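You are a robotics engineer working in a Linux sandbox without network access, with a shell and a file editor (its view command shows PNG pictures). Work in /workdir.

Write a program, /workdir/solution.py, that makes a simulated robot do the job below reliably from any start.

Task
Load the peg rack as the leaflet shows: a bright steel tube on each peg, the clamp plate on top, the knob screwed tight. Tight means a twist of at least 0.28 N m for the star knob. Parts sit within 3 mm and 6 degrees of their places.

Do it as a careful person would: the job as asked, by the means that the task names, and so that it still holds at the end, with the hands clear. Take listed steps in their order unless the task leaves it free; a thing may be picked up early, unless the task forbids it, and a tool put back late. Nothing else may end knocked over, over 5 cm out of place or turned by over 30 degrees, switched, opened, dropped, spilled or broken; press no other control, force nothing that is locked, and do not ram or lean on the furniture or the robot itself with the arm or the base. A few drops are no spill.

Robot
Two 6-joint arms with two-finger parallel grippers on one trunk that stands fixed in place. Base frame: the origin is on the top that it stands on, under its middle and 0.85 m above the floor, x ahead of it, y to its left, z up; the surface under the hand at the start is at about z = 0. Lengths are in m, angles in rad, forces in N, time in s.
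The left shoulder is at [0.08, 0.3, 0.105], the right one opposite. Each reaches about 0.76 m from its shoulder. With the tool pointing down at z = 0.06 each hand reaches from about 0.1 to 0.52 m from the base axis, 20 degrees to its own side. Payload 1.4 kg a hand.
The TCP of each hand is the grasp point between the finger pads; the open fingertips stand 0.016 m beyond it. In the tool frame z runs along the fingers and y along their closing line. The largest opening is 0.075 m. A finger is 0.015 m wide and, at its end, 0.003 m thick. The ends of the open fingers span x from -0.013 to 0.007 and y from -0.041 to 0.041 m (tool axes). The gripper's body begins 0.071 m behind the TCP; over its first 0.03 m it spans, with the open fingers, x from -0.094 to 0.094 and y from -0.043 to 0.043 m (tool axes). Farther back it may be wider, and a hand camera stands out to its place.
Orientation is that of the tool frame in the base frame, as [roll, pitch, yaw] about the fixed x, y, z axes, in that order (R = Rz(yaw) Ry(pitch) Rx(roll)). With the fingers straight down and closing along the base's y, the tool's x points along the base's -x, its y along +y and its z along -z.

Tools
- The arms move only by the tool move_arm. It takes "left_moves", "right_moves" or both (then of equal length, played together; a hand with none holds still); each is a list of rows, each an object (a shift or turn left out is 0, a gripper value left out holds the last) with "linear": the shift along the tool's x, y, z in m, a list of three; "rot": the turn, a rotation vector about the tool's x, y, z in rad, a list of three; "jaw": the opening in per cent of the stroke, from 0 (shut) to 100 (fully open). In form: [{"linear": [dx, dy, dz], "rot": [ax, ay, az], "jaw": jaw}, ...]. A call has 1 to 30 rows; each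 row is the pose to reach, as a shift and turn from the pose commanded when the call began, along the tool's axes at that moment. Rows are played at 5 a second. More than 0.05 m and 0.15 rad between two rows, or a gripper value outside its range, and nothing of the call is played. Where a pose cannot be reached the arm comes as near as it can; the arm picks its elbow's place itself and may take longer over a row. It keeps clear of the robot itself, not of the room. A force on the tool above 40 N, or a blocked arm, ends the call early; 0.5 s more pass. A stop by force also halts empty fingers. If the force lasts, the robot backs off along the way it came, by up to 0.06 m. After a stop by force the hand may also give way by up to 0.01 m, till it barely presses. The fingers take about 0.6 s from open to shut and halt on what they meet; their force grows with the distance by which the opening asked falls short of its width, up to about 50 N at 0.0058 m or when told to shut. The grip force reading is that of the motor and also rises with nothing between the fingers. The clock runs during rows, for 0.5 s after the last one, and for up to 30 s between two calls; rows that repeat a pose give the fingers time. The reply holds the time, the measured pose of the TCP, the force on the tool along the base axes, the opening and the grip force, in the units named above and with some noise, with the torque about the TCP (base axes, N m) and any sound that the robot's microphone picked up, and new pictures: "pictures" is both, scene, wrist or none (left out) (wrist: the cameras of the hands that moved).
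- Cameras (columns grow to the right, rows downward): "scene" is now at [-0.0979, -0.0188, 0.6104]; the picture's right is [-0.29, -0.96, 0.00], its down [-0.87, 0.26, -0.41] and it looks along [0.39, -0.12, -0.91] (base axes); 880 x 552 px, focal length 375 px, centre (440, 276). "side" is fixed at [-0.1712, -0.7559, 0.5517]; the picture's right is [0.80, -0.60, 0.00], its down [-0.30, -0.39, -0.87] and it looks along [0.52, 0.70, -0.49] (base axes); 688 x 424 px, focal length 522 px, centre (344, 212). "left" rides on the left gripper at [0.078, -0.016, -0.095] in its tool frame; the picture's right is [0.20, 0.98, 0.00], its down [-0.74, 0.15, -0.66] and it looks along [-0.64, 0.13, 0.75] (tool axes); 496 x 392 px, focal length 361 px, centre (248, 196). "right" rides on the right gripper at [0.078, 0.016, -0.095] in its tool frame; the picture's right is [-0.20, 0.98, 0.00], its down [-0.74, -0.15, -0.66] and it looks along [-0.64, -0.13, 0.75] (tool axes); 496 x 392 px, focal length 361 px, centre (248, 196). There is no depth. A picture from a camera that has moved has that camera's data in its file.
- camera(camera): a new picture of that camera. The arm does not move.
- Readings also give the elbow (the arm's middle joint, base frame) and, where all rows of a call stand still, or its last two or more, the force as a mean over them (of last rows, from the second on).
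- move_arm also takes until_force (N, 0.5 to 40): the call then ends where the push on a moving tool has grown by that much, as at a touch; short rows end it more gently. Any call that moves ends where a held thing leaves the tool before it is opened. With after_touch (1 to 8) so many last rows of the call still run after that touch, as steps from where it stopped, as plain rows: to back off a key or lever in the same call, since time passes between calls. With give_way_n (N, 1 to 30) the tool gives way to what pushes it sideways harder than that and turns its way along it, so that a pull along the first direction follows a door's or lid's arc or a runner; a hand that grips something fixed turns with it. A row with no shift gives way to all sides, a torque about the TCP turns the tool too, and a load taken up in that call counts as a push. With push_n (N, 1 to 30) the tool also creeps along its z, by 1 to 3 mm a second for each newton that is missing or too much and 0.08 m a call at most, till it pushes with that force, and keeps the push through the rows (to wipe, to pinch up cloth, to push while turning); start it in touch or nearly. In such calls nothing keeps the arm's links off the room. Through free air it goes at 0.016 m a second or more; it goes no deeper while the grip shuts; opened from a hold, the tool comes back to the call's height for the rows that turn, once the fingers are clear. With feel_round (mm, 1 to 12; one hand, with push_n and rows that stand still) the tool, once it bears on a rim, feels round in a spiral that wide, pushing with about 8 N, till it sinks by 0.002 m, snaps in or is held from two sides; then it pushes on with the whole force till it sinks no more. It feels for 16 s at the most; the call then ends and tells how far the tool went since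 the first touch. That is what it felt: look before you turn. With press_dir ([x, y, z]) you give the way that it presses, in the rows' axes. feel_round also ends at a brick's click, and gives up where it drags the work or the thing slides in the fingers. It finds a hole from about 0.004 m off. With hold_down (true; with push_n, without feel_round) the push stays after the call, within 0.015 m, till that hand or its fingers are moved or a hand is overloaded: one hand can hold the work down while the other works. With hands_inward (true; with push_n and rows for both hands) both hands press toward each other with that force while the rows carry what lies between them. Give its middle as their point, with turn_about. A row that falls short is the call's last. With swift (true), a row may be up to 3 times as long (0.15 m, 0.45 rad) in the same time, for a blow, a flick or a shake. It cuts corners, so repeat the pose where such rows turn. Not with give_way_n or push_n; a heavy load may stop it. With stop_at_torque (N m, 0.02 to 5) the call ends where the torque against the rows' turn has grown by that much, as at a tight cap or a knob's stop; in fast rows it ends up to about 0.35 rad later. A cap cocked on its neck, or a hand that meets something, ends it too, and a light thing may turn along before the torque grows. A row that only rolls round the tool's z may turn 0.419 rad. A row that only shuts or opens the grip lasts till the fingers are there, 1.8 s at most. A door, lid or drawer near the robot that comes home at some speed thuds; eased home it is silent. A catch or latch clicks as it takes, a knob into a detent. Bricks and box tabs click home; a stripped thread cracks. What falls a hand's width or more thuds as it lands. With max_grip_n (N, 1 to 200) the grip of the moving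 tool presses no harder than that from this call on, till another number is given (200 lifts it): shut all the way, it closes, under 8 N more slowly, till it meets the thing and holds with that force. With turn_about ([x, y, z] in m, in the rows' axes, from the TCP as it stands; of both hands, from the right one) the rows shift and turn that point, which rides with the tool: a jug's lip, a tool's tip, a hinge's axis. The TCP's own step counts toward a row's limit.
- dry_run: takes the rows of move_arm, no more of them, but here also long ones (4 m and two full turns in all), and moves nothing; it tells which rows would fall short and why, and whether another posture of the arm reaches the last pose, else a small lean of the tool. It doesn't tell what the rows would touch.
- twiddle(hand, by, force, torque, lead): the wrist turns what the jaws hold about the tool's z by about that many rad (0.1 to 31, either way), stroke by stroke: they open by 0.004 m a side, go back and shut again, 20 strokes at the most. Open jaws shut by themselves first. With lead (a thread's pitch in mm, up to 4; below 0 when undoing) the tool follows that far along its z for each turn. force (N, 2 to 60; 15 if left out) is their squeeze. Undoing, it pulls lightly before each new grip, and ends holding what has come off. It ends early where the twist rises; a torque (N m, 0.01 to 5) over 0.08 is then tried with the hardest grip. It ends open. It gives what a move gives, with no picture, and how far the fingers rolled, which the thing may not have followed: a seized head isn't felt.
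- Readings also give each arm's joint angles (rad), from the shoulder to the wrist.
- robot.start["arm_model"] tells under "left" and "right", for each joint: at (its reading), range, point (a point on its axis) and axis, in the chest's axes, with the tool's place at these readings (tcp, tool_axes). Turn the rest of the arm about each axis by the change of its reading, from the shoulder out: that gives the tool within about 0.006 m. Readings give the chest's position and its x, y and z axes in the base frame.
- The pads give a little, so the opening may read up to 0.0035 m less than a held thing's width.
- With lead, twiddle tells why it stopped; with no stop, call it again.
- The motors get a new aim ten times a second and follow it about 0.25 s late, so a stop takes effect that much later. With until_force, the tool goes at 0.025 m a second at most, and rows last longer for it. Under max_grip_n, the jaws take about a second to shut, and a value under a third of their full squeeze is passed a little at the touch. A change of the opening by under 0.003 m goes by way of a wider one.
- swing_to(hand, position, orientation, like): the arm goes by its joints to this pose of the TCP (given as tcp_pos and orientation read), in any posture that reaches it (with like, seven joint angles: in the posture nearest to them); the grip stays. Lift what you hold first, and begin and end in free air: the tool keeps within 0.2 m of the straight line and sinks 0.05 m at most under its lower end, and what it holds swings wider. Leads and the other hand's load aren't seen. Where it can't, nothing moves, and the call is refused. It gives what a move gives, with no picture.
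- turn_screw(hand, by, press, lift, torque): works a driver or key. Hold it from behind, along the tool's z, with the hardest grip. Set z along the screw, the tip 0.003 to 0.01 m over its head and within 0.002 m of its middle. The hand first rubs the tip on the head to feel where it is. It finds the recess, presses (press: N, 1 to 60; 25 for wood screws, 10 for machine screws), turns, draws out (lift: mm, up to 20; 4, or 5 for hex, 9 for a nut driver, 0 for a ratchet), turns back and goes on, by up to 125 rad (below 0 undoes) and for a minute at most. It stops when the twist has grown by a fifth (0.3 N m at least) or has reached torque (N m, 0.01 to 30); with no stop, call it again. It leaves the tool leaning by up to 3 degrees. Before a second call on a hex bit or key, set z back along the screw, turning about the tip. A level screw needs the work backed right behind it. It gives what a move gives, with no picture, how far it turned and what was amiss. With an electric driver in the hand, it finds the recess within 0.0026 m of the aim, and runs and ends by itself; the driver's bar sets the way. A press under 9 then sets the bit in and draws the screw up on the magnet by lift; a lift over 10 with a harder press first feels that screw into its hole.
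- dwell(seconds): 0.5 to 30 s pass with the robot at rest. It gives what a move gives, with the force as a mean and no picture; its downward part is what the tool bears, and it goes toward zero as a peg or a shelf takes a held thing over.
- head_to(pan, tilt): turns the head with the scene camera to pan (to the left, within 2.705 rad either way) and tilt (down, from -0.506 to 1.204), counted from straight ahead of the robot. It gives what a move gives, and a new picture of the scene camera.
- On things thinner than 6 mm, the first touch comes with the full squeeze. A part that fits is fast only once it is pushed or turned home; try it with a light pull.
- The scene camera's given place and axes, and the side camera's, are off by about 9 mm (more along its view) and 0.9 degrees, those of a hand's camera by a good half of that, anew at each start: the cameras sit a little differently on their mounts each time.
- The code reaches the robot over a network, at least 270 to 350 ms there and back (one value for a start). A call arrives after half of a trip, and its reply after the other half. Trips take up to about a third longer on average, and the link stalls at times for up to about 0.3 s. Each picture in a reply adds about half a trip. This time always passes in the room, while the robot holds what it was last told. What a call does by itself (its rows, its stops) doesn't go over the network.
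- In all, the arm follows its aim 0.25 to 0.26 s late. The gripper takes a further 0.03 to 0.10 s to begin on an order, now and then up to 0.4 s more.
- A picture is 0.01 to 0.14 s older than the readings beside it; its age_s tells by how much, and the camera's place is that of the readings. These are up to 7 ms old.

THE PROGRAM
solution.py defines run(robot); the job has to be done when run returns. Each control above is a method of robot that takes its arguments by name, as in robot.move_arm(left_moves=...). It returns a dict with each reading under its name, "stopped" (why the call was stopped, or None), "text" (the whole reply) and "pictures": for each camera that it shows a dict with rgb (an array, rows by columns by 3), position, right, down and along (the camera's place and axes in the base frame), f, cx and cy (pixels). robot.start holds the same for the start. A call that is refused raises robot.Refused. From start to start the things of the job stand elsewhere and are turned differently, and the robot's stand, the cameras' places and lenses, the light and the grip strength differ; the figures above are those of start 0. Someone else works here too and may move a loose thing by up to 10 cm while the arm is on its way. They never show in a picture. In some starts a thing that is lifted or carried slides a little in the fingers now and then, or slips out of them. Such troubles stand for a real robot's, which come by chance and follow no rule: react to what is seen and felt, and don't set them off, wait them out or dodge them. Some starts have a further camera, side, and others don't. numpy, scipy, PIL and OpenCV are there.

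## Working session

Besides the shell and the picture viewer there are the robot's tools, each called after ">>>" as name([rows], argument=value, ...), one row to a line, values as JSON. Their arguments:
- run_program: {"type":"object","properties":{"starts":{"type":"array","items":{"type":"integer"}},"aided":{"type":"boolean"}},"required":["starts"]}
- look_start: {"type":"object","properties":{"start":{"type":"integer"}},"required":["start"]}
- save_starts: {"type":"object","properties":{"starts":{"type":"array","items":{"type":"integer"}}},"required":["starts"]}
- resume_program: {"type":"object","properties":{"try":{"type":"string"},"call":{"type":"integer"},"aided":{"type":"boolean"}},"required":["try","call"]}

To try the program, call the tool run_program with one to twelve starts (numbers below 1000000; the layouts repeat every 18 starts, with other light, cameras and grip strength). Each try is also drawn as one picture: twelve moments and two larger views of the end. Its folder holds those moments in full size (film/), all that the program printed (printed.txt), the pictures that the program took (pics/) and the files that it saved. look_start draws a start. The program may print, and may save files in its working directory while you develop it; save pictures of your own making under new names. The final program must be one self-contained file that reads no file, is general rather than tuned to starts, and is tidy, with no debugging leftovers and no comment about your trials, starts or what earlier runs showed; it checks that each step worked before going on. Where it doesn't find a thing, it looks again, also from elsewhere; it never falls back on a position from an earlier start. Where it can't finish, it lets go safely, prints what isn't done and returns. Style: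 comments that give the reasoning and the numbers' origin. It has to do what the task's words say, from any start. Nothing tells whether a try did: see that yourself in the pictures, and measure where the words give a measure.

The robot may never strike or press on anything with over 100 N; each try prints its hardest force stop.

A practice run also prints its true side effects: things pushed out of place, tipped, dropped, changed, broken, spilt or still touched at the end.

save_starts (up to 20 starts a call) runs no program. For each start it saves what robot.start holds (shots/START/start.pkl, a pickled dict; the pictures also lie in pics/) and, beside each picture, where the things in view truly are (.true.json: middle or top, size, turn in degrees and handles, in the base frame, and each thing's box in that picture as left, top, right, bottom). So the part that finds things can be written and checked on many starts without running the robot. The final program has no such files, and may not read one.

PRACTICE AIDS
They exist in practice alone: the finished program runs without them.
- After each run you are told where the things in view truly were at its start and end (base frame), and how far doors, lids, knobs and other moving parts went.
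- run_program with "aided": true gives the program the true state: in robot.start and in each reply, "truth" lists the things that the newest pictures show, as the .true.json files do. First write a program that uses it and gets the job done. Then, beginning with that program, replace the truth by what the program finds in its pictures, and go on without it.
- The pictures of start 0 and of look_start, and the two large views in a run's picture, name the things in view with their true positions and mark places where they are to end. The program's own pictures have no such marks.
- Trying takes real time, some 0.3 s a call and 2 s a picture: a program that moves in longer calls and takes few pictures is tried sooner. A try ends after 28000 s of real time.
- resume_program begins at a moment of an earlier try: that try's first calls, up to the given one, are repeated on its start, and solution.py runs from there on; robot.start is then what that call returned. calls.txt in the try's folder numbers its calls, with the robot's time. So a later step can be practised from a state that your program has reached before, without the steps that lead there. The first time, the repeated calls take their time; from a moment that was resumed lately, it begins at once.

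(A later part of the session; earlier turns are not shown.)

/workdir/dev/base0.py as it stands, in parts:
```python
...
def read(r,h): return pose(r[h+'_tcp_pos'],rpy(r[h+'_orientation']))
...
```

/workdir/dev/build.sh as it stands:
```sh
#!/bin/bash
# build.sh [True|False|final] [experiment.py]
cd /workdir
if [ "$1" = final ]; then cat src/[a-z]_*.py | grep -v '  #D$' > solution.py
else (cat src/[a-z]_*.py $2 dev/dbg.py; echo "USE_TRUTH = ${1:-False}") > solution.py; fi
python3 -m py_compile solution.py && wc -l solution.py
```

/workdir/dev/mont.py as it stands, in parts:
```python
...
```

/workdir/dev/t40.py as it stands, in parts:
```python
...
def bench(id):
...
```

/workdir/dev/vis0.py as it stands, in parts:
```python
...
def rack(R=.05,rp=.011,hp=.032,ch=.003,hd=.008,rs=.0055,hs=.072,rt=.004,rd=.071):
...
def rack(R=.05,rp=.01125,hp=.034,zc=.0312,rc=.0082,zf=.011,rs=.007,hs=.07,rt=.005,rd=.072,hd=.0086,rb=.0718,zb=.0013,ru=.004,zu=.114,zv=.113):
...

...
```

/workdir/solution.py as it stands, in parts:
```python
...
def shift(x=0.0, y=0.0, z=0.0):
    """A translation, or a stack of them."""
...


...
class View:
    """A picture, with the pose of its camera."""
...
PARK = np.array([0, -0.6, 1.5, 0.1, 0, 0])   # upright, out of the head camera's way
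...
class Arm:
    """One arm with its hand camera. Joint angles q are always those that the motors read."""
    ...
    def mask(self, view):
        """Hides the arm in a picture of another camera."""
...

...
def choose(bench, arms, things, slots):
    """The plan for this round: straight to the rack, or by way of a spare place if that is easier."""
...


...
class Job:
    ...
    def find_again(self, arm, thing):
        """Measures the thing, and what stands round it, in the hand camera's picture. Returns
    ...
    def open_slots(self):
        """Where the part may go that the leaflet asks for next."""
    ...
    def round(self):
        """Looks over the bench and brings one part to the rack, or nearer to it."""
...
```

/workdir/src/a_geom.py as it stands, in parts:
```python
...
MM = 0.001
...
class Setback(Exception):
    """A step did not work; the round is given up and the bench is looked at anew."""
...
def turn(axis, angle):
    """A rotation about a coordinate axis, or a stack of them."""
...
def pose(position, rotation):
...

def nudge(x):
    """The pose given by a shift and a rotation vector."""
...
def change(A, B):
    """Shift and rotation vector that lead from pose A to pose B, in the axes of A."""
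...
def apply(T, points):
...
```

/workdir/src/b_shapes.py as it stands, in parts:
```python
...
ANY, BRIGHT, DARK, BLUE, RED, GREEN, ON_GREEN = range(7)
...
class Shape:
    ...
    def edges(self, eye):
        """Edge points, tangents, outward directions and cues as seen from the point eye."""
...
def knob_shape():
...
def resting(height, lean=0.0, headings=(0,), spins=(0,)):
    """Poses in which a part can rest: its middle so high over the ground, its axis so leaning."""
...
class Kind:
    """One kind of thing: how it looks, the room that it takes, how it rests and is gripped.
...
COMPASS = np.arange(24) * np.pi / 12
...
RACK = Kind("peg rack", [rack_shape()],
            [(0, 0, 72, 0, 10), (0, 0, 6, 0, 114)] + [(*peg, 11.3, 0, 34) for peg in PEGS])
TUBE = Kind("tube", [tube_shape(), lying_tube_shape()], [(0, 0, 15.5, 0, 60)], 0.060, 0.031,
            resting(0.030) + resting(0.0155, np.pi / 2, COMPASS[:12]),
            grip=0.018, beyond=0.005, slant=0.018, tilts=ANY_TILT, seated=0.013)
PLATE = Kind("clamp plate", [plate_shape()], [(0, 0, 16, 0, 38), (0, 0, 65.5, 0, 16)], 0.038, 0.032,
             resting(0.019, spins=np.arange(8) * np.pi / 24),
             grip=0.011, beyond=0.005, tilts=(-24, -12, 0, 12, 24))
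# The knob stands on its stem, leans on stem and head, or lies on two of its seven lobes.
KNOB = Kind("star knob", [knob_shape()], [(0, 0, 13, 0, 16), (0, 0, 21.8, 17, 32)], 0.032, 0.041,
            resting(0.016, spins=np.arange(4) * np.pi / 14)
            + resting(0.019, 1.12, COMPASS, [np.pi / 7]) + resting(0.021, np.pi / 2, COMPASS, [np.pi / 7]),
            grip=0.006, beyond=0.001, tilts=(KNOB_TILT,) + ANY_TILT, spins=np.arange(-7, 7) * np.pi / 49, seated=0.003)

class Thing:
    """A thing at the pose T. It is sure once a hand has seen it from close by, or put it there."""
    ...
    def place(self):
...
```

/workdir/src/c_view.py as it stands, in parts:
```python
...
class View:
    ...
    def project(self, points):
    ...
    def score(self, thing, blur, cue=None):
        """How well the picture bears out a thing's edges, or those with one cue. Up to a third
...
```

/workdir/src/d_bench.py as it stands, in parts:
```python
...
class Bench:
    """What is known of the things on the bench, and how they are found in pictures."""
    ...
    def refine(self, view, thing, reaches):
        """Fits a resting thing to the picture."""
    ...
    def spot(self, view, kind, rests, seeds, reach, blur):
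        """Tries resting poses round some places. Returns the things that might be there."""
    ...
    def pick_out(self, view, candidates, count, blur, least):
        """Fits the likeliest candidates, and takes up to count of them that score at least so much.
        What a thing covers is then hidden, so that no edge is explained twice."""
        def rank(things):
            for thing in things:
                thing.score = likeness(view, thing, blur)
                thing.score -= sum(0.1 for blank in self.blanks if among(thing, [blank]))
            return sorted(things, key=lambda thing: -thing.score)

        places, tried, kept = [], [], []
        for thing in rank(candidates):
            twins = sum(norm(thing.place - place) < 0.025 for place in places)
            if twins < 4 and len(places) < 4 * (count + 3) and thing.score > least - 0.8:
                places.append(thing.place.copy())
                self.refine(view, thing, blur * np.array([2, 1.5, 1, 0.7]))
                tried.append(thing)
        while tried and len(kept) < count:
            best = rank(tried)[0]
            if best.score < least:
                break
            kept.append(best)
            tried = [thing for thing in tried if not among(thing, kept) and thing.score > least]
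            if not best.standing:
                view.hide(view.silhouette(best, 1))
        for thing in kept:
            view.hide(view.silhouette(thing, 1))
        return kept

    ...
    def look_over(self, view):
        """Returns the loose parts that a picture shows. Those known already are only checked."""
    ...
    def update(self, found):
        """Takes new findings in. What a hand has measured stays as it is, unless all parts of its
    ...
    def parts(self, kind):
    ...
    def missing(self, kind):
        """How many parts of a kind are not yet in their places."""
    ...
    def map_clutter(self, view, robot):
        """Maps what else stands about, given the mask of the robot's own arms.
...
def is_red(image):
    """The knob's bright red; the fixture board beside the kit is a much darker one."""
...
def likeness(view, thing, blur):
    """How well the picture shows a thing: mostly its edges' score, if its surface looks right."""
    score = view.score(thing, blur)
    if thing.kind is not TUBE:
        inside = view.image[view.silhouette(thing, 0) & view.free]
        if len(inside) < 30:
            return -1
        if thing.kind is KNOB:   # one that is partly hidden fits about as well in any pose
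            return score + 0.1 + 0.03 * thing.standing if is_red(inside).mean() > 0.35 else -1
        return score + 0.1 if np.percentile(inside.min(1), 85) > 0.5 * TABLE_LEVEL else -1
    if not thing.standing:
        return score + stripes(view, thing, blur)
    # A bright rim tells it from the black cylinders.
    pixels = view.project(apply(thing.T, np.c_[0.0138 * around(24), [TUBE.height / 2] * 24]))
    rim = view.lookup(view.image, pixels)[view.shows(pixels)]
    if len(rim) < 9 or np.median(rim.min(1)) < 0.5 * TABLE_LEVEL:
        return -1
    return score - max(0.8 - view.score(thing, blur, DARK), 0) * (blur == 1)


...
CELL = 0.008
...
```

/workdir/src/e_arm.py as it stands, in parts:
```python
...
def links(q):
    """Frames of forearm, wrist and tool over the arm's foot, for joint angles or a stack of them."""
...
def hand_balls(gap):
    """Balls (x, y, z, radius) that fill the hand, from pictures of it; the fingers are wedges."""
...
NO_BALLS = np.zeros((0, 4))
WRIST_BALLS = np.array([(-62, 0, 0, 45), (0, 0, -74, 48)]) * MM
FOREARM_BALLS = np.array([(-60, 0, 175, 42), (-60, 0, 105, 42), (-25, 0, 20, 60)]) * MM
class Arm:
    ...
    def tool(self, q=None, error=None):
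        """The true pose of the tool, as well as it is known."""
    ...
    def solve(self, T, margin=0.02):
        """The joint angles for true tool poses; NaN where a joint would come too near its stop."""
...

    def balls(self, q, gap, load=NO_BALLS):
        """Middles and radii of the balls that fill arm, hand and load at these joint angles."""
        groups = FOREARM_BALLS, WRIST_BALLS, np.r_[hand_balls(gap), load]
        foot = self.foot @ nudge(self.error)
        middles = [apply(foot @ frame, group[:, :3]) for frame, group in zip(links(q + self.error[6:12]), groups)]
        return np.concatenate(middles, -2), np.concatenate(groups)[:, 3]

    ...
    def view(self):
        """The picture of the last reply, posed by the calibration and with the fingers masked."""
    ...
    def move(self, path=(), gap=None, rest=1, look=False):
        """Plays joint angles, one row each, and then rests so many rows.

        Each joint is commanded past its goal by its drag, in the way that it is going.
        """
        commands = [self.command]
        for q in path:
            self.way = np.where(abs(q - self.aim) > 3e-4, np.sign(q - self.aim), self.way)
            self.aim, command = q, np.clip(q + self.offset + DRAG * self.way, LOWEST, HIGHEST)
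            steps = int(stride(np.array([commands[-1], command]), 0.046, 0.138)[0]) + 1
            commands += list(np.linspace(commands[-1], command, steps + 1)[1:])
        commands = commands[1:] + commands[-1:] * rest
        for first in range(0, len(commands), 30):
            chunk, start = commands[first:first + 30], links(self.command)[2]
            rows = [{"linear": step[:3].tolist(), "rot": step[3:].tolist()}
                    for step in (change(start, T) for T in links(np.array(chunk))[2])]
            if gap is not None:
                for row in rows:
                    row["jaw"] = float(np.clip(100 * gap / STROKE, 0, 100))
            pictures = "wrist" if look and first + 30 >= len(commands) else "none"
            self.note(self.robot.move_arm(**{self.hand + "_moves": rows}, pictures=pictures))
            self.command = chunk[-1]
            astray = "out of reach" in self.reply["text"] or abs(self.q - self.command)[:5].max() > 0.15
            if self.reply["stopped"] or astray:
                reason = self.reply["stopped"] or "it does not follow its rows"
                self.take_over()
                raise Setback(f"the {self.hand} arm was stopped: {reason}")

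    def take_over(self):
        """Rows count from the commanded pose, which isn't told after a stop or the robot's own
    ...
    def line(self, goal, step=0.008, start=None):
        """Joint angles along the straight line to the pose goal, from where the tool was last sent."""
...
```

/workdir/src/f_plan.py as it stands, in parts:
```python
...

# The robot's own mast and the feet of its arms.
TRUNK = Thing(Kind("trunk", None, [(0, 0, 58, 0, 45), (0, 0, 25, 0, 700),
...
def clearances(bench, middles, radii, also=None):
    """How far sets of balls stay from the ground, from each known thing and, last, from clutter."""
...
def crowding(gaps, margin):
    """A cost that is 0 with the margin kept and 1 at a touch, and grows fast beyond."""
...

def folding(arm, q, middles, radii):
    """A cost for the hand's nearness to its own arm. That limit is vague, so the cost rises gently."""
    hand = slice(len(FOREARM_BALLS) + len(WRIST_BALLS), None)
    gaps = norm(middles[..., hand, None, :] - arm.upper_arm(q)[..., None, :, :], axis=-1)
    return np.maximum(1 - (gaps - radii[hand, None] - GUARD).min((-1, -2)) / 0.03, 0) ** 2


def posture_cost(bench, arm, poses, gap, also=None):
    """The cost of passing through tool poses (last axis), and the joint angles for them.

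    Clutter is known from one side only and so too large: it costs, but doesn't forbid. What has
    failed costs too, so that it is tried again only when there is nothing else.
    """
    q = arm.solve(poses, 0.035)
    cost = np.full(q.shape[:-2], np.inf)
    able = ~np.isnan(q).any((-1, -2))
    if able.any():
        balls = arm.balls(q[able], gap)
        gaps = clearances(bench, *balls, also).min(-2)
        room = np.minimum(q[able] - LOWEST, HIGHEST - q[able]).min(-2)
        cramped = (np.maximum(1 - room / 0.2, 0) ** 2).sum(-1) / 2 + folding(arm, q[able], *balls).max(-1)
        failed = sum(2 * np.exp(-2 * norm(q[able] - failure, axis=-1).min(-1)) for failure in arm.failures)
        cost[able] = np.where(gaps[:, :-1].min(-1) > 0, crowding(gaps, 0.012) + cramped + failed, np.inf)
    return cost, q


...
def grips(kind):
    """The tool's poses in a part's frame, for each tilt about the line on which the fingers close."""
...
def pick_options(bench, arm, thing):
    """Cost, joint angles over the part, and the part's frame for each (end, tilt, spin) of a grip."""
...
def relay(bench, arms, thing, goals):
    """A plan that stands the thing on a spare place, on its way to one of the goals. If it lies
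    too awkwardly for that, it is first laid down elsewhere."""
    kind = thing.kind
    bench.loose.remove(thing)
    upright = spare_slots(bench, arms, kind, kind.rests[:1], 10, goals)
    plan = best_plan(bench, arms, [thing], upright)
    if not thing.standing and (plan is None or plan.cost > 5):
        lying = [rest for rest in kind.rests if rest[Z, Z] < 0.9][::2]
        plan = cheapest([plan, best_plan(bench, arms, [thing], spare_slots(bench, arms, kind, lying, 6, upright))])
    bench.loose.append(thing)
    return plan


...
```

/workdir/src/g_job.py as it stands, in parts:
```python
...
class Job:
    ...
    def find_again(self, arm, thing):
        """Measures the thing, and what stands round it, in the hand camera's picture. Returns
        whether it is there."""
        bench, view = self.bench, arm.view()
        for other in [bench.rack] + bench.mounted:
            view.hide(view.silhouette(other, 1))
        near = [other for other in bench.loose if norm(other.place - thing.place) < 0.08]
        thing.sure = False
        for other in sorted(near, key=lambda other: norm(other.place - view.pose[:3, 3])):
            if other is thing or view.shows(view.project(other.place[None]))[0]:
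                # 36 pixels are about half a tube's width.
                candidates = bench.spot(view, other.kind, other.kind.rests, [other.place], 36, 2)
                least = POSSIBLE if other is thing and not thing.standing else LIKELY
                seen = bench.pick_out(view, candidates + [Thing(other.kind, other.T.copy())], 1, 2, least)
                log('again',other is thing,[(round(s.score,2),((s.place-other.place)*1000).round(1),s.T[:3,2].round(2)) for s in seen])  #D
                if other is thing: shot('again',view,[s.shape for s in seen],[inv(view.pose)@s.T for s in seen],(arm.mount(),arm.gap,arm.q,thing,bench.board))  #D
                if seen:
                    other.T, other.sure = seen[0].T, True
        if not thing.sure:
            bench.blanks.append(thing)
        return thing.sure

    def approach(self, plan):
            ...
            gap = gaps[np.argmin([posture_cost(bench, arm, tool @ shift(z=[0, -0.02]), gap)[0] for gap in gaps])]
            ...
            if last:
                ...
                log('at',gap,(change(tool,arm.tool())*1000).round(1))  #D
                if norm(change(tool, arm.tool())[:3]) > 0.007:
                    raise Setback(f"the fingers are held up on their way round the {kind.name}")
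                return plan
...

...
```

View /tmp/m.png

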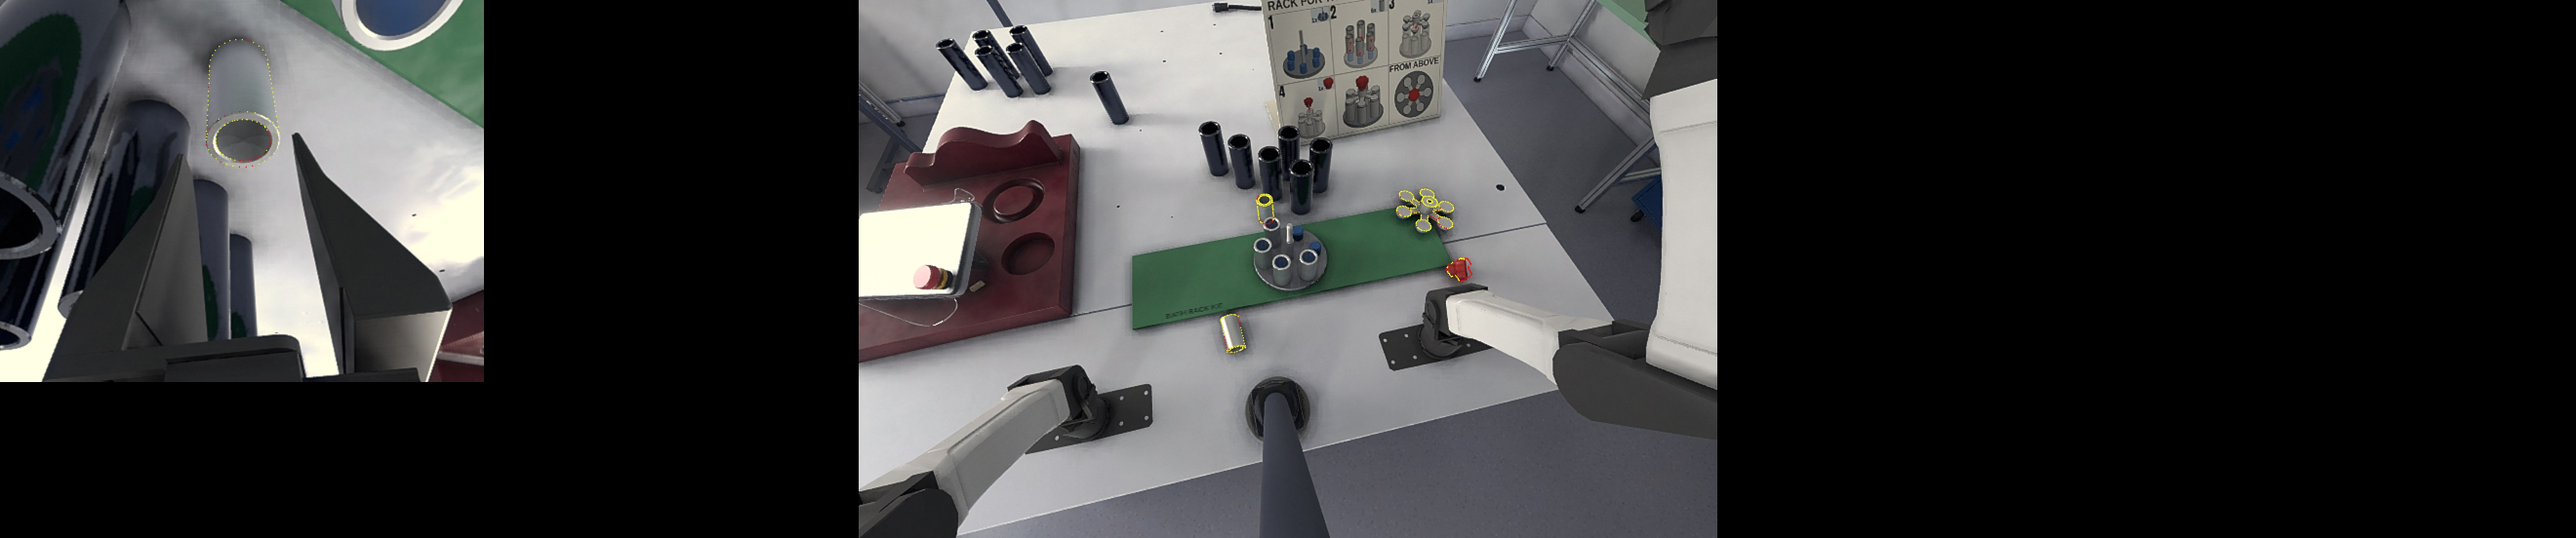

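```bash
cd /workdir; python3 - <<'E'
def sub(f,a,b,n=1):
    s=open(f).read(); assert s.count(a)==n,(f,a,s.count(a)); open(f,'w').write(s.replace(a,b))
f='src/f_plan.py'
s=open(f).read()
a=s.index("# The robot's own mast"); b=s.index("SPINS =")
s=s[:a]+'''# The foot of the robot's mast, and those of its arms.
TRUNK = Thing(Kind("trunk", None, [(0, 0, 58, 0, 45), (0, 0, 25, 0, 150),
                                   (60, 300, 62, 0, 150), (60, -300, 62, 0, 150)]), np.eye(4))
# Balls (x, y, z, radius) out of which the robot keeps its arms, as dry runs tell: round its
# leaning mast, and round the arms' feet with their long plates.
GUARD = np.array([(0, 0, 0, 70)] + [(-0.18 * z, 0, z, 35) for z in range(35, 500, 35)]
                 + [(60, y + aside, z, 75) for y in (-300, 300) for aside, z in ((-70, 0), (0, 40), (70, 0))]) * MM
'''+s[b:]
a=s.index("def folding("); b=s.index("def posture_cost(")
s=s[:a]+'''def folding(arm, q, gap):
    """A cost for the arm's nearness to the robot itself, which judges that by its readings."""
    middles, radii = arm.balls(q, gap, error=np.zeros(18))
    radii[-4:] -= 0.012   # the camera's balls cover its place on either hand
    hand = slice(len(FOREARM_BALLS) + len(WRIST_BALLS), None)
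    trunk = norm(middles[..., None, :] - GUARD[:, :3], axis=-1) - GUARD[:, 3]
    upper_arm = norm(middles[..., hand, None, :] - arm.upper_arm(q)[..., None, 1:, :], axis=-1) - 0.055
    gaps = np.minimum((trunk.min(-1) - radii).min(-1), (upper_arm.min(-1) - radii[hand]).min(-1))
    return crowding(gaps[..., None], 0.02)


'''+s[b:]
s=s.replace("folding(arm, q[able], *balls).max(-1)","folding(arm, q[able], gap).max(-1)").replace("folding(arm, q, middles, radii)\n","folding(arm, q, gap)\n")
open(f,'w').write(s)
e='src/e_arm.py'
sub(e,'''    def balls(self, q, gap, load=NO_BALLS):
        """Middles and radii of the balls that fill arm, hand and load at these joint angles."""
        groups = FOREARM_BALLS, WRIST_BALLS, np.r_[hand_balls(gap), load]
        foot = self.foot @ nudge(self.error)
        middles = [apply(foot @ frame, group[:, :3]) for frame, group in zip(links(q + self.error[6:12]), groups)]
''','''    def balls(self, q, gap, load=NO_BALLS, error=None):
        """Middles and radii of the balls that fill arm, hand and load at these joint angles."""
        error = self.error if error is None else error
        groups, foot = (FOREARM_BALLS, WRIST_BALLS, np.r_[hand_balls(gap), load]), self.foot @ nudge(error)
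        middles = [apply(foot @ frame, group[:, :3]) for frame, group in zip(links(q + error[6:12]), groups)]
''')
sub(e,'''                self.take_over()
                raise Setback(f"the {self.hand} arm was stopped''','''                if "robot's body" in self.reply["text"]:   # that would happen again for certain
                    self.failures += [self.q] * 2
                self.take_over()
                raise Setback(f"the {self.hand} arm was stopped''')
d='src/d_bench.py'
sub(d,'''        if thing.kind is KNOB:   # one that is partly hidden fits about as well in any pose
            return score + 0.1 + 0.03 * thing.standing if is_red(inside).mean() > 0.35 else -1
''','''        if thing.kind is KNOB:
            # Its outline is the same from before and behind, but the thread's mouth tells which it
            # is. One that is partly hidden fits about as well in any pose, and mostly stands.
            mouth = 0.3 * (view.score(thing, blur, DARK) - 0.3) * (thing.T[:3, Z] @ (thing.place - view.pose[:3, 3]) > 0)
            return score + 0.1 + mouth + 0.03 * thing.standing if is_red(inside).mean() > 0.35 else -1
''')
sub(d,"if twins < 4 and len(places) < 4 * (count + 3) and","if twins < (12 if thing.kind is KNOB else 4) and len(places) < 4 * (count + 3) and")
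sub('src/g_job.py',"if norm(change(tool, arm.tool())[:3]) > 0.007:","if norm(change(tool, arm.tool())[:3]) > 0.012:   # a finger on the part would be 0.02 short")
E
dev/build.sh False; cat dev/t22.py | head -24; cat dev/t37.py | head -14; grep -l "heads.pkl','wb'" dev/*.py
```

```text
2016 solution.py
from t2 import *
KN={'bright tube':TUBE,'clamp plate':PLATE,'star knob':KNOB}
def setup(h):
    b=Bench();b.board=h['board'];b.rack=Thing(RACK,h['rack']);b.mounted=[Thing(KN[n],shift(*c)) for n,c in h['mounted']]
    v=View(h['pic']);v.pose=h['pose'];v.free=h['free'].copy();return b,v
def lying(t): return 30<t['tilt']<150
if __name__=='__main__':
  D=pickle.load(open('heads.pkl','rb'));part=int(sys.argv[1]);out=[]
  for k,h in list(enumerate(D))[part::2]:
    b,v=setup(h)
    for th in [b.rack]+b.mounted: v.hide(v.silhouette(th,1))
    F=[]
    for kind,rests in (KNOB,KNOB.rests),(PLATE,PLATE.rests),(TUBE,TUBE.rests[:1]):
        n=b.missing(kind);F+=b.search(v,kind,rests,n,1) if n>0 else []
    out.append((k,v.free.copy(),[(f.kind.name,f.T,f.score) for f in F]))
  pickle.dump(out,open(f'/tmp/pre{part}.pkl','wb'))
from t23 import *
A=[s for s in pickle.load(open('lying.pkl','rb')) if s['name']=='again']
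RACKS={h['id'].split('/')[0]:h['rack'] for h in D if '/' in h['id']}
def wview(s):
    mount,gap,q,thing,board=s['extra'];a=Arm.__new__(Arm);a.hand='x';a.reply={'pictures':{'x':s['pic']}};a.gap=gap;a.mount_known=True;a.mount=lambda:mount;a.camera=lambda:s['pose']
    b=Bench();b.board=board;b.rack=Thing(RACK,RACKS[s['run'].replace('start','')]);off=np.r_[b.rack.place[:2]-RK[int(s['run'].split('start')[1])%18],0]
    v=a.view();v.hide(v.silhouette(b.rack,1));return b,v,off
if __name__=='__main__':
  out=[];C=[]
  for s in A:
    if len(s['extra'])!=5 or s['run'].replace('start','') not in RACKS: continue
    name,T=s['extra'][3]
    if name!='tube' or T[2,2]>.9: continue
    b,v,off=wview(s)
dev/t21.py
```

```bash
cd /workdir; python3 - <<'E'
def sub(f,a,b,n=1):
    s=open(f).read(); assert s.count(a)==n,(f,a,s.count(a)); open(f,'w').write(s.replace(a,b))
sub('src/d_bench.py',"0.3 * (view.score(thing, blur, DARK) - 0.3) * (thing.T[:3, Z] @ (thing.place - view.pose[:3, 3]) > 0)","0.2 * view.score(thing, blur, DARK)")
sub('src/b_shapes.py',"resting(0.021, np.pi / 2, COMPASS, [np.pi / 7]),","resting(0.021, np.pi / 2, COMPASS, [np.pi / 7])\n            + resting(0.016, np.pi, spins=np.arange(4) * np.pi / 14),")
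E
dev/build.sh False
cat > dev/h.py <<'E'
# harness for the shots of real runs
import sys,time,glob,pickle,os
os.chdir('/tmp');exec(open('/workdir/solution.py').read());log=lambda *a:None;shot=lambda *a,**k:None
sys.path.insert(0,'/workdir/dev');from mont import mont
KK={k.name:k for k in (TUBE,PLATE,KNOB,RACK)};KN={'bright tube':TUBE,'clamp plate':PLATE,'star knob':KNOB}
RK=[(.275,-.03),(.275,-.13),(.225,-.13),(.275,-.03),(.275,-.08),(.275,-.03),(.275,.17),(.225,.02),(.275,-.03),(.275,-.43),(.275,-.43),(.275,-.03),(.275,-.13),(.275,-.13),(.225,.07),(.275,-.08),(.275,-.03),(.275,-.03)]
def shots(d):
    S=pickle.load(open(d+'/shots.pkl','rb'));rack=next(s['extra'][3][0][1] for s in S if s['name']=='sight');st=int(d.split('start')[1])
    for s in S: s.update(run=d.split('/')[-1],rack=rack,off=np.r_[rack[:2,3]-RK[st%18],0],st=st)
    return S
def wview(s):
    mount,gap,q,thing,board=s['extra'];a=Arm.__new__(Arm);a.hand='x';a.reply={'pictures':{'x':s['pic']}};a.gap=gap;a.mount_known=True;a.mount=lambda:mount;a.camera=lambda:s['pose']
    j=Job.__new__(Job);j.bench=b=Bench();b.board=board;b.rack=Thing(RACK,s['rack']);t=Thing(KK[thing[0]],thing[1].copy());b.loose=[t];return j,a,t
class R: pass
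def hjob(S,call):
    "the job at the survey with this call number"
    s=next(s for s in S if s['name']=='survey' and s['call']==call);r=R();r.start=pickle.load(open(f'/workdir/shots/{s["st"]%18}/start.pkl','rb'));j=Job(r);b=j.bench
    b.board=next(s['extra'][4] for s in S if s['name']=='again');b.rack=Thing(RACK,s['rack']);v=View(s['pic']);v.pose=s['pose']
    for a in j.arms:a.q=a.aim=PARK.copy();a.mask(v)
    b.mounted=[Thing(KN[t['name']],shift(*(t['centre']+s['off']))) for t in s['truth'] if t['name'] in KN and norm((t['centre']+s['off']-b.rack.place)[:2])<.06 and t['centre'][2]>.048]
    robot=~v.free;f=f'/tmp/loose_{s["run"]}_{call}.pkl'
    try: b.loose=[Thing(KK[n],T) for n,T in pickle.load(open(f,'rb'))]
    except IOError: b.loose=b.look_over(v);pickle.dump([(t.kind.name,t.T) for t in b.loose],open(f,'wb'))
    b.map_clutter(v,robot);return j,v,s
def play(j,least=1.2):
    b=j.bench
    while b.missing(KNOB):
        t=time.time();slots=j.open_slots();kind=slots[0].kind;things=b.parts(kind)
        if not things: b.mounted.append(Thing(kind,slots[0].T));continue
        p=choose(b,j.arms,things,slots)
        if p is None: print("NO PLAN",things[0].place,things[0].T[:3,2].round(1));b.mounted.append(Thing(kind,slots[0].T));b.loose.remove(things[0]);continue
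        if not p.slot.on_rack or p.cost>least: print(' ',kind.name[:4],p.arm.hand[0],p.thing.place,p.thing.T[:3,2].round(1),'->' if p.slot.on_rack else 'SPARE',*((p.slot.T[:3,3].round(2),p.slot.T[:3,2].round(1)) if not p.slot.on_rack else ''),p.info,round(time.time()-t,1))
        b.loose.remove(p.thing);(b.mounted if p.slot.on_rack else b.loose).append(Thing(kind,p.slot.T))
E
cat > dev/t46.py <<'E'
from h import *
for d in sorted(glob.glob('/workdir/runs/02[46]_*'))[int(sys.argv[1])::2]:
    try: S=shots(d)
    except Exception as e: continue
    out=[]
    for s in S:
        if s['name']=='again' and len(s['extra'])==5 and s['extra'][3][0]=='star knob' and s['truth']:
            t=[t for t in s['truth'] if t['name']=='star knob']
            if not t: continue
            t=t[0];j,a,k=wview(s);t0=time.time();ok=j.find_again(a,k);tilt=np.degrees(np.arccos(k.T[2,2]))
            out.append(f"{s['call']}:{round(t['tilt'])}/{round(tilt) if ok else None}/{norm((k.place-t['centre']-s['off'])[:2])*1000:.0f}")
    print(d[-11:],*out,round(time.time()-t0,1) if out else '')
E
cd dev; export OMP_NUM_THREADS=1 OPENBLAS_NUM_THREADS=1; python3 t46.py 0 > /tmp/a.txt 2>&1 & python3 t46.py 1 > /tmp/b.txt 2>&1; wait; cat /tmp/a.txt /tmp/b.txt
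```

```text
2017 solution.py
Traceback (most recent call last):
  File "/workdir/dev/t46.py", line 10, in <module>
    t=t[0];j,a,k=wview(s);t0=time.time();ok=j.find_again(a,k);tilt=np.degrees(np.arccos(k.T[2,2]))
                                            ~~~~~~~~~~~~^^^^^
  File "<string>", line 1645, in find_again
AttributeError: 'Arm' object has no attribute 'q'
Traceback (most recent call last):
  File "/workdir/dev/t46.py", line 10, in <module>
    t=t[0];j,a,k=wview(s);t0=time.time();ok=j.find_again(a,k);tilt=np.degrees(np.arccos(k.T[2,2]))
                                            ~~~~~~~~~~~~^^^^^
  File "<string>", line 1645, in find_again
AttributeError: 'Arm' object has no attribute 'q'
```

```bash
cd /workdir/dev; sed -i 's/a.gap=gap;a.mount_known/a.gap=gap;a.q=q;a.mount_known/' h.py; export OMP_NUM_THREADS=1 OPENBLAS_NUM_THREADS=1; python3 t46.py 0 > /tmp/a.txt 2>&1 & python3 t46.py 1 > /tmp/b.txt 2>&1; wait; cat /tmp/a.txt /tmp/b.txt
```

```text
024_start18 222:0/0/3 223:0/0/4 1.1
024_start20 
024_start22 199:62/60/6 201:62/59/4 203:62/60/4 216:0/0/1 217:0/0/2 0.9
024_start27 
024_start29 
024_start32 
026_start37 193:0/0/4 198:0/0/2 200:0/0/3 0.8
026_start39 218:0/0/5 222:0/0/3 223:0/0/1 0.9
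026_start43 272:0/0/8 283:0/0/4 284:0/0/4 0.7
026_start46 265:0/0/7 267:0/0/6 270:0/0/3 286:0/0/4 288:0/0/4 0.8
026_start49 186:0/0/2 188:0/0/0 190:0/0/0 0.8
026_start52 205:0/0/1 210:0/0/1 211:0/0/1 1.3
024_start19 317:0/0/11 322:0/0/3 330:0/0/13 331:0/0/14 347:0/0/8 0.8
024_start21 
024_start25 
024_start28 
024_start31 209:0/0/2 210:0/0/1 0.8
024_start34 
026_start38 239:0/0/4 240:0/0/4 241:0/0/4 0.8
026_start40 197:62/64/13 199:62/60/9 201:62/59/10 203:62/59/9 218:0/0/3 219:0/0/3 0.8
026_start45 172:90/90/7 173:90/90/6 176:90/90/5 188:90/90/6 190:90/90/2 209:90/90/7 210:90/90/4 217:90/90/6 219:90/90/1 221:90/90/6 223:90/90/1 225:90/90/6 227:90/90/2 235:90/64/15 237:90/64/0 239:90/90/6 241:90/64/2 243:90/90/9 249:90/90/6 250:90/90/3 256:90/64/14 263:90/90/4 265:90/64/2 0.9
026_start47 216:0/0/2 218:0/0/1 219:0/0/3 1.1
026_start50 179:0/0/2 184:0/0/4 187:0/0/7 1.1
026_start53 200:0/0/3 202:0/0/1 205:0/0/2 1.1
```

```bash
cd /workdir/dev; cat > t47.py <<'E'
from h import *
S=shots('/workdir/runs/026_start45');T0=next(s for s in S if s['call']==176 and s['name']=='again')['extra'][3][1]
for s in S:
    if s['name']=='again' and s['call'] in (235,237,241,256,265,239,225):
        j,a,k=wview(s);b=j.bench;v=a.view();C=b.spot(v,KNOB,KNOB.rests,[k.place],36,2)
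        for c in C:c.s=likeness(v,c,2)
        C.sort(key=lambda c:-c.s);good=[(i,round(c.s,2)) for i,c in enumerate(C) if c.T[:3,2]@T0[:3,2]>.96]
        for c in C:b.refine(v,c,2*np.array([2,1.5,1,.7]));c.r=likeness(v,c,2)
        best=sorted(enumerate(C),key=lambda c:-c[1].r)[:4]
        print(s['call'],len(C),good,[(i,round(c.r,2),c.T[:3,2].round(1).tolist(),round(v.score(c,2,DARK),2)) for i,c in best],[round(C[i].r,2) for i,_ in good])
E
python3 t47.py
```

```text
225 56 [(0, 0.96), (2, 0.83)] [(2, 1.24, [0.1, -1.0, -0.0], 0.93), (0, 1.0, [0.0, -1.0, -0.0], 0.94), (27, 0.97, [0.3, -1.0, -0.0], 0.65), (10, 0.9, [0.3, 0.9, 0.4], 0.0)] [1.0, 1.24]
235 56 [(1, 0.83), (15, 0.64)] [(3, 0.92, [0.6, 0.7, 0.4], 0.0), (0, 0.87, [-0.4, -0.9, -0.0], 0.67), (20, 0.83, [0.7, 0.7, 0.0], 0.0), (26, 0.79, [0.7, 0.7, -0.0], 0.0)] [0.78, 0.74]
237 56 [(2, 0.67), (48, 0.39)] [(19, 0.77, [0.0, -0.9, 0.4], 0.0), (0, 0.77, [0.0, -0.9, 0.4], 0.0), (48, 0.77, [0.2, -1.0, -0.0], 0.0), (3, 0.76, [-0.2, -0.9, 0.4], 0.0)] [0.76, 0.77]
239 56 [(2, 0.78), (12, 0.68)] [(2, 1.25, [0.1, -1.0, 0.0], 0.93), (29, 0.92, [0.2, 0.9, 0.4], 0.0), (38, 0.9, [-0.0, -1.0, -0.0], 0.86), (12, 0.88, [-0.1, -1.0, -0.0], 0.88)] [1.25, 0.88]
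241 56 [(9, 0.58), (14, 0.54)] [(0, 0.74, [-0.1, -0.9, 0.4], 0.0), (14, 0.71, [0.2, -1.0, -0.0], 0.0), (9, 0.69, [0.1, -1.0, -0.0], 0.0), (4, 0.68, [0.0, 0.0, 1.0], 0.0)] [0.69, 0.71]
256 56 [(6, 0.7), (10, 0.67)] [(15, 0.93, [0.6, 0.7, 0.4], 0.0), (7, 0.85, [-0.6, 0.7, 0.4], 0.0), (5, 0.85, [-0.7, -0.7, 0.0], 0.65), (3, 0.84, [0.6, 0.6, 0.4], 0.0)] [0.83, 0.72]
265 56 [(3, 0.68), (11, 0.6)] [(0, 0.75, [0.0, -0.9, 0.4], 0.0), (3, 0.74, [0.1, -1.0, -0.0], 0.0), (11, 0.73, [0.1, -1.0, -0.0], 0.0), (7, 0.72, [-0.8, 0.3, 0.4], 0.0)] [0.74, 0.73]
```

```bash
cd /workdir/dev; sed -i 's/^S=shots/KNOB.rests=resting(.019,1.12,COMPASS,np.arange(4)*np.pi\/14)+resting(.021,np.pi\/2,COMPASS,np.arange(4)*np.pi\/14)\nS=shots/; s/round(v.score(c,2,DARK),2))/round(v.score(c,2,DARK),2),round(np.degrees(np.arctan2(c.T[2,1],-c.T[2,0])%(2*np.pi\/7))),round(c.place[2],3))/' t47.py; python3 t47.py | cut -c1-330; cd ..; python3 dev/mont.py /tmp/m.png 4 0.45 runs/026_start45/d{235,237,241,265}_again.jpg
```

```text
225 192 [(0, 1.1), (1, 1.06), (2, 1.02), (3, 0.98), (4, 0.96), (5, 0.96), (13, 0.83), (28, 0.77)] [(4, 1.25, [0.1, -1.0, 0.0], 0.94, 51, 0.022), (3, 1.24, [0.1, -1.0, 0.0], 0.93, 51, 0.022), (13, 1.24, [0.1, -1.0, -0.0], 0.93, 51, 0.022), (0, 1.24, [0.1, -1.0, 0.0], 0.93, 51, 0.022)] [1.24, 1.24, 1.24, 1.24, 1.25, 1.0, 1.24, 1.2
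235 192 [(0, 1.11), (1, 1.05), (2, 0.98), (3, 0.94), (8, 0.88), (15, 0.83), (38, 0.74), (96, 0.64)] [(38, 1.21, [0.1, -1.0, 0.0], 0.87, 0, 0.022), (3, 1.21, [0.1, -1.0, 0.0], 0.87, 0, 0.022), (8, 1.2, [0.1, -1.0, 0.0], 0.83, 0, 0.022), (1, 1.2, [0.1, -1.0, 0.0], 0.83, 0, 0.022)] [1.2, 1.2, 1.2, 1.21, 1.2, 0.78, 1.21, 0.74]
237 192 [(6, 0.69), (10, 0.67), (17, 0.66), (19, 0.64), (41, 0.6), (123, 0.44), (156, 0.39), (167, 0.38)] [(2, 0.79, [-0.0, -0.9, 0.4], 0.0, 43, 0.019), (101, 0.78, [0.0, -0.9, 0.4], 0.0, 42, 0.019), (37, 0.78, [-0.1, -0.9, 0.4], 0.0, 2, 0.019), (7, 0.78, [-0.1, -0.9, 0.4], 0.0, 6, 0.019)] [0.76, 0.76, 0.76, 0.77, 0.78, 0.76, 0.
239 192 [(0, 1.12), (1, 0.99), (2, 0.97), (3, 0.96), (4, 0.95), (7, 0.89), (21, 0.78), (56, 0.68)] [(0, 1.25, [0.1, -1.0, 0.0], 0.93, 51, 0.024), (21, 1.25, [0.1, -1.0, 0.0], 0.93, 51, 0.024), (2, 1.25, [0.1, -1.0, 0.0], 0.93, 51, 0.024), (3, 1.25, [0.1, -1.0, 0.0], 0.93, 51, 0.024)] [1.25, 1.25, 1.25, 1.25, 1.24, 1.24, 1.25, 0.
241 192 [(15, 0.64), (20, 0.61), (23, 0.6), (34, 0.58), (38, 0.56), (50, 0.54), (53, 0.54), (61, 0.52)] [(4, 0.75, [-1.0, 0.3, 0.0], 0.0, 15, 0.021), (1, 0.74, [-0.1, -0.9, 0.4], 0.0, 31, 0.019), (0, 0.74, [-0.1, -0.9, 0.4], 0.0, 45, 0.019), (32, 0.74, [-0.1, -0.9, 0.4], 0.0, 45, 0.019)] [0.72, 0.7, 0.69, 0.69, 0.69, 0.7, 0.71, 
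256 192 [(0, 1.07), (1, 1.01), (5, 0.91), (9, 0.88), (17, 0.82), (32, 0.76), (52, 0.7), (75, 0.67)] [(32, 1.18, [0.1, -1.0, 0.0], 0.78, 51, 0.023), (9, 1.17, [0.1, -1.0, 0.0], 0.77, 51, 0.023), (17, 1.17, [0.1, -1.0, 0.0], 0.76, 51, 0.023), (1, 1.17, [0.1, -1.0, 0.0], 0.76, 51, 0.023)] [1.16, 1.17, 1.16, 1.17, 1.17, 1.18, 0.83, 
265 192 [(4, 0.7), (7, 0.68), (8, 0.68), (12, 0.66), (19, 0.65), (22, 0.63), (33, 0.6), (36, 0.57)] [(7, 0.76, [0.1, -1.0, -0.0], 0.0, 11, 0.022), (2, 0.76, [0.0, -0.9, 0.4], 0.0, 13, 0.019), (3, 0.75, [0.0, -0.9, 0.4], 0.0, 15, 0.019), (4, 0.75, [0.1, -1.0, -0.0], 0.0, 9, 0.022)] [0.75, 0.76, 0.74, 0.74, 0.65, 0.74, 0.73, 0.74]
```

View /tmp/m.png

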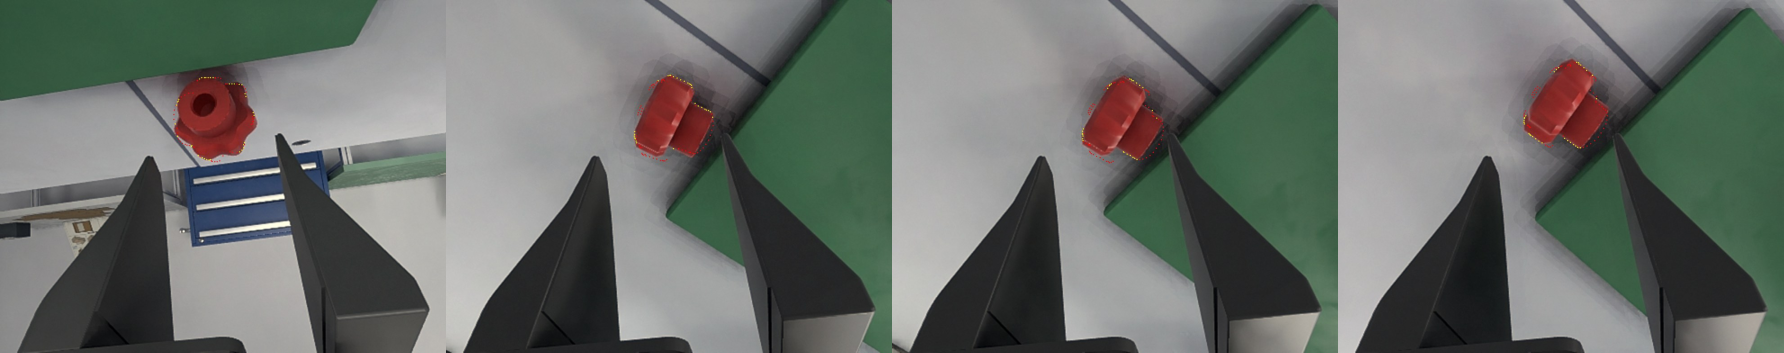

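```bash
cd /workdir/dev; cat >> h.py <<'E'
def draw(v,things,k=3,box=None):
    im=cv2.resize(np.clip(v.image[...,::-1],0,255).astype(np.uint8),None,fx=k,fy=k,interpolation=cv2.INTER_CUBIC);e=v.edges([t.shape for t in things],[inv(v.pose)@t.T for t in things])
    for p,n in zip(e.pixels,e.normals):
        a=((p+.5)*k-.5).round().astype(int);cv2.circle(im,tuple(a.tolist()),1,(0,255,255),-1);cv2.line(im,tuple(a.tolist()),tuple((a+n*6).round().astype(int).tolist()),(255,0,0),1)
    if box: c=(v.project(things[0].place[None])[0]*k).astype(int);im=np.pad(im,((box,box),(box,box),(0,0)))[c[1]:c[1]+2*box,c[0]:c[0]+2*box]
    return im
E
cat > t48.py <<'E'
from h import *
S=shots('/workdir/runs/026_start45');T0=next(s for s in S if s['call']==176 and s['name']=='again')['extra'][3][1];ims=[]
for s in S:
    if s['name']=='again' and s['call'] in (237,241,265):
        j,a,k=wview(s);b=j.bench;v=a.view();C=b.spot(v,KNOB,[shift(z=.0218)@turn(Z,np.arctan2(-1,.11))@turn(Y,np.pi/2)],[k.place],36,2)
        b.refine(v,C[0],2*np.array([2,1.5,1,.7]));print(likeness(v,C[0],2),C[0].place);ims.append(draw(v,C[:1],4,260))
cv2.imwrite('/tmp/m.png',np.hstack(ims))
E
rm -f /tmp/m.png; python3 t48.py
```

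```text
0.7546016693115234 [ 0.291 -0.779  0.023]
0.6916317067247756 [ 0.29  -0.779  0.023]
0.7420414264385516 [ 0.29  -0.779  0.023]
```

View /tmp/m.png

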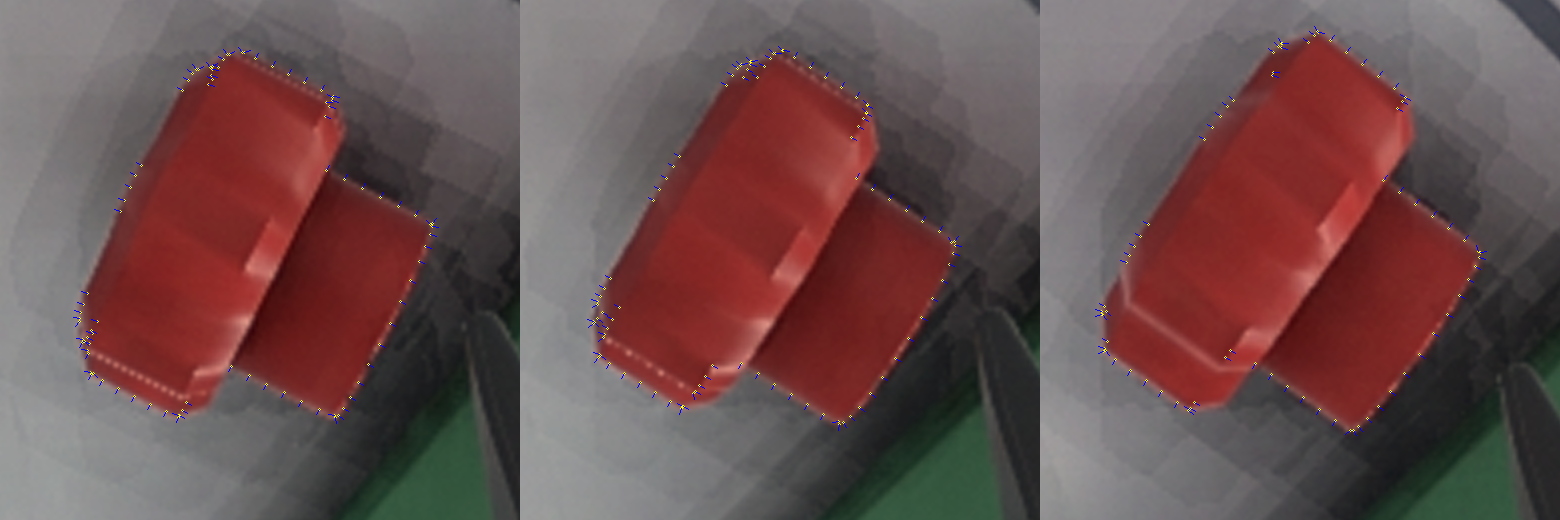

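```bash
cd /workdir; python3 - <<'E'
def sub(f,a,b,n=1):
    s=open(f).read(); assert s.count(a)==n,(f,a,s.count(a)); open(f,'w').write(s.replace(a,b))
b='src/b_shapes.py'
s=open(b).read();a=s.index("# The knob stands on its stem");e=s.index("            grip=0.006, beyond=0.001")
s=s[:a]+'''# The knob stands on its stem, leans on stem and head, lies on its lobes, or is upside down.
LOBE_SPINS = np.arange(4) * np.pi / 14
KNOB = Kind("star knob", [knob_shape()], [(0, 0, 13, 0, 16), (0, 0, 21.8, 17, 32)], 0.032, 0.041,
            resting(0.016, 0, [0], LOBE_SPINS) + resting(0.019, 1.12, COMPASS, LOBE_SPINS)
            + resting(0.0215, np.pi / 2, COMPASS, LOBE_SPINS) + resting(0.016, np.pi, [0], LOBE_SPINS),
'''+s[e:];open(b,'w').write(s)
sub('src/d_bench.py','''                thing.score = likeness(view, thing, blur)
''','''                thing.score = likeness(view, thing, blur) + 0.1 * thing.sure   # an earlier look settles a tie
''')
g='src/g_job.py'
sub(g,'''        thing.sure = False
        for other in sorted(near''','''        for other in sorted(near''')
sub(g,"[Thing(other.kind, other.T.copy())], 1, 2, least)","[Thing(other.kind, other.T.copy(), other.sure)], 1, 2, least)")
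sub(g,'''                    other.T, other.sure = seen[0].T, True
        if not thing.sure:
            bench.blanks.append(thing)
''','''                    other.T, other.sure = seen[0].T, True
                elif other is thing:
                    thing.sure = False
                    bench.blanks.append(thing)
''')
sub('src/f_plan.py',"lying = [rest for rest in kind.rests if rest[Z, Z] < 0.9][::2]","lying = [rest for rest in kind.rests if abs(rest[Z, Z]) < 0.9][::2 if kind is TUBE else 2 * len(LOBE_SPINS)]")
E
dev/build.sh False; cd dev; cat > t49.py <<'E'
from h import *
S=shots('/workdir/runs/026_start40');print([s['call'] for s in S if s['name']=='survey'])
j,v,s=hjob(S,int(sys.argv[1]));b=j.bench;print([(t.kind.name[:4],t.place.round(3)) for t in b.loose],s['off'])
cyl=np.array([t['centre'] for t in s['truth'] if t['name']=='black cylinder']);print(len(cyl),[t['size'] for t in s['truth'] if t['name']=='black cylinder'][0]);cyl+=s['off']
t=min(b.parts(TUBE),key=lambda t:norm(t.place-[.4,-.08,.03]))
def true_gap(arm,q):
    M,R=arm.balls(q,.043);out=norm(M[:,None,:2]-cyl[:,:2],axis=-1)-.02;up=M[:,None,2]-.118
    return (np.hypot(np.maximum(out,0),np.maximum(up,0))+np.minimum(np.maximum(out,up),0)-R[:,None]).min()
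for arm in j.arms:
    c,q,fr=pick_options(b,arm,t);c=c[0]
    for k in np.argsort(c,axis=None)[:7]:
        i,sp=np.unravel_index(k,c.shape);T=fr[0,sp]@grips(TUBE)[i];qq=arm.solve(T)
        print(arm.hand,round(np.degrees(TUBE.tilts[i])),sp*10,round(c[i,sp],2),qq.round(2),'map',clearances(b,*arm.balls(qq,.043))[-1].round(4),'true',round(true_gap(arm,qq),4))
H=b.taken.sum(2)*CELL;im=cv2.resize(cv2.applyColorMap((H*1500).clip(0,255).astype(np.uint8),cv2.COLORMAP_JET),None,fx=12,fy=12,interpolation=0)
P=lambda p:(int(((p[1]+.96)/CELL+.5)*12),int((p[0]/CELL+.5)*12))
for c in cyl:cv2.circle(im,P(c),30,(255,255,255),1)
cv2.circle(im,P(t.place),23,(0,255,0),1);c=P(t.place);cv2.imwrite('/tmp/m.png',im[c[1]-150:c[1]+400,c[0]-350:c[0]+350][::-1,::-1])
E
rm -f /tmp/m.png; python3 t49.py 96
```

```text
2017 solution.py
[4, 27, 53, 76, 97, 109, 134, 154, 175, 194, 215]Traceback (most recent call last):
  File "/workdir/dev/t49.py", line 3, in <module>
    j,v,s=hjob(S,int(sys.argv[1]));b=j.bench;print([(t.kind.name[:4],t.place.round(3)) for t in b.loose],s['off'])
          ~~~~^^^^^^^^^^^^^^^^^^^^
  File "/workdir/dev/h.py", line 17, in hjob
    s=next(s for s in S if s['name']=='survey' and s['call']==call);r=R();r.start=pickle.load(open(f'/workdir/shots/{s["st"]%18}/start.pkl','rb'));j=Job(r);b=j.bench
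StopIteration
```

View /tmp/m.png

```text
The path /tmp/m.png does not exist. Please provide a valid path.
```

```bash
cd /workdir/dev; python3 t49.py 97
```

```text
[4, 27, 53, 76, 97, 109, 134, 154, 175, 194, 215]
[('star', array([ 0.166, -0.41 ,  0.022])), ('clam', array([ 0.328, -0.414,  0.02 ])), ('tube', array([ 0.399, -0.079,  0.029])), ('tube', array([0.149, 0.034, 0.016]))] [ 0.003 -0.022  0.   ]Traceback (most recent call last):
  File "/workdir/dev/t49.py", line 4, in <module>
    cyl=np.array([t['centre'] for t in s['truth'] if t['name']=='black cylinder']);print(len(cyl),[t['size'] for t in s['truth'] if t['name']=='black cylinder'][0]);cyl+=s['off']
                                                                                                  ~~~~~~~~~~~~~~~~~~~~~~~~~~~~~~~~~~~~~~~~~~~~~~~~~~~~~~~~~~~~~~^^^
IndexError: list index out of range
```

View /tmp/m.png

```text
The path /tmp/m.png does not exist. Please provide a valid path.
```

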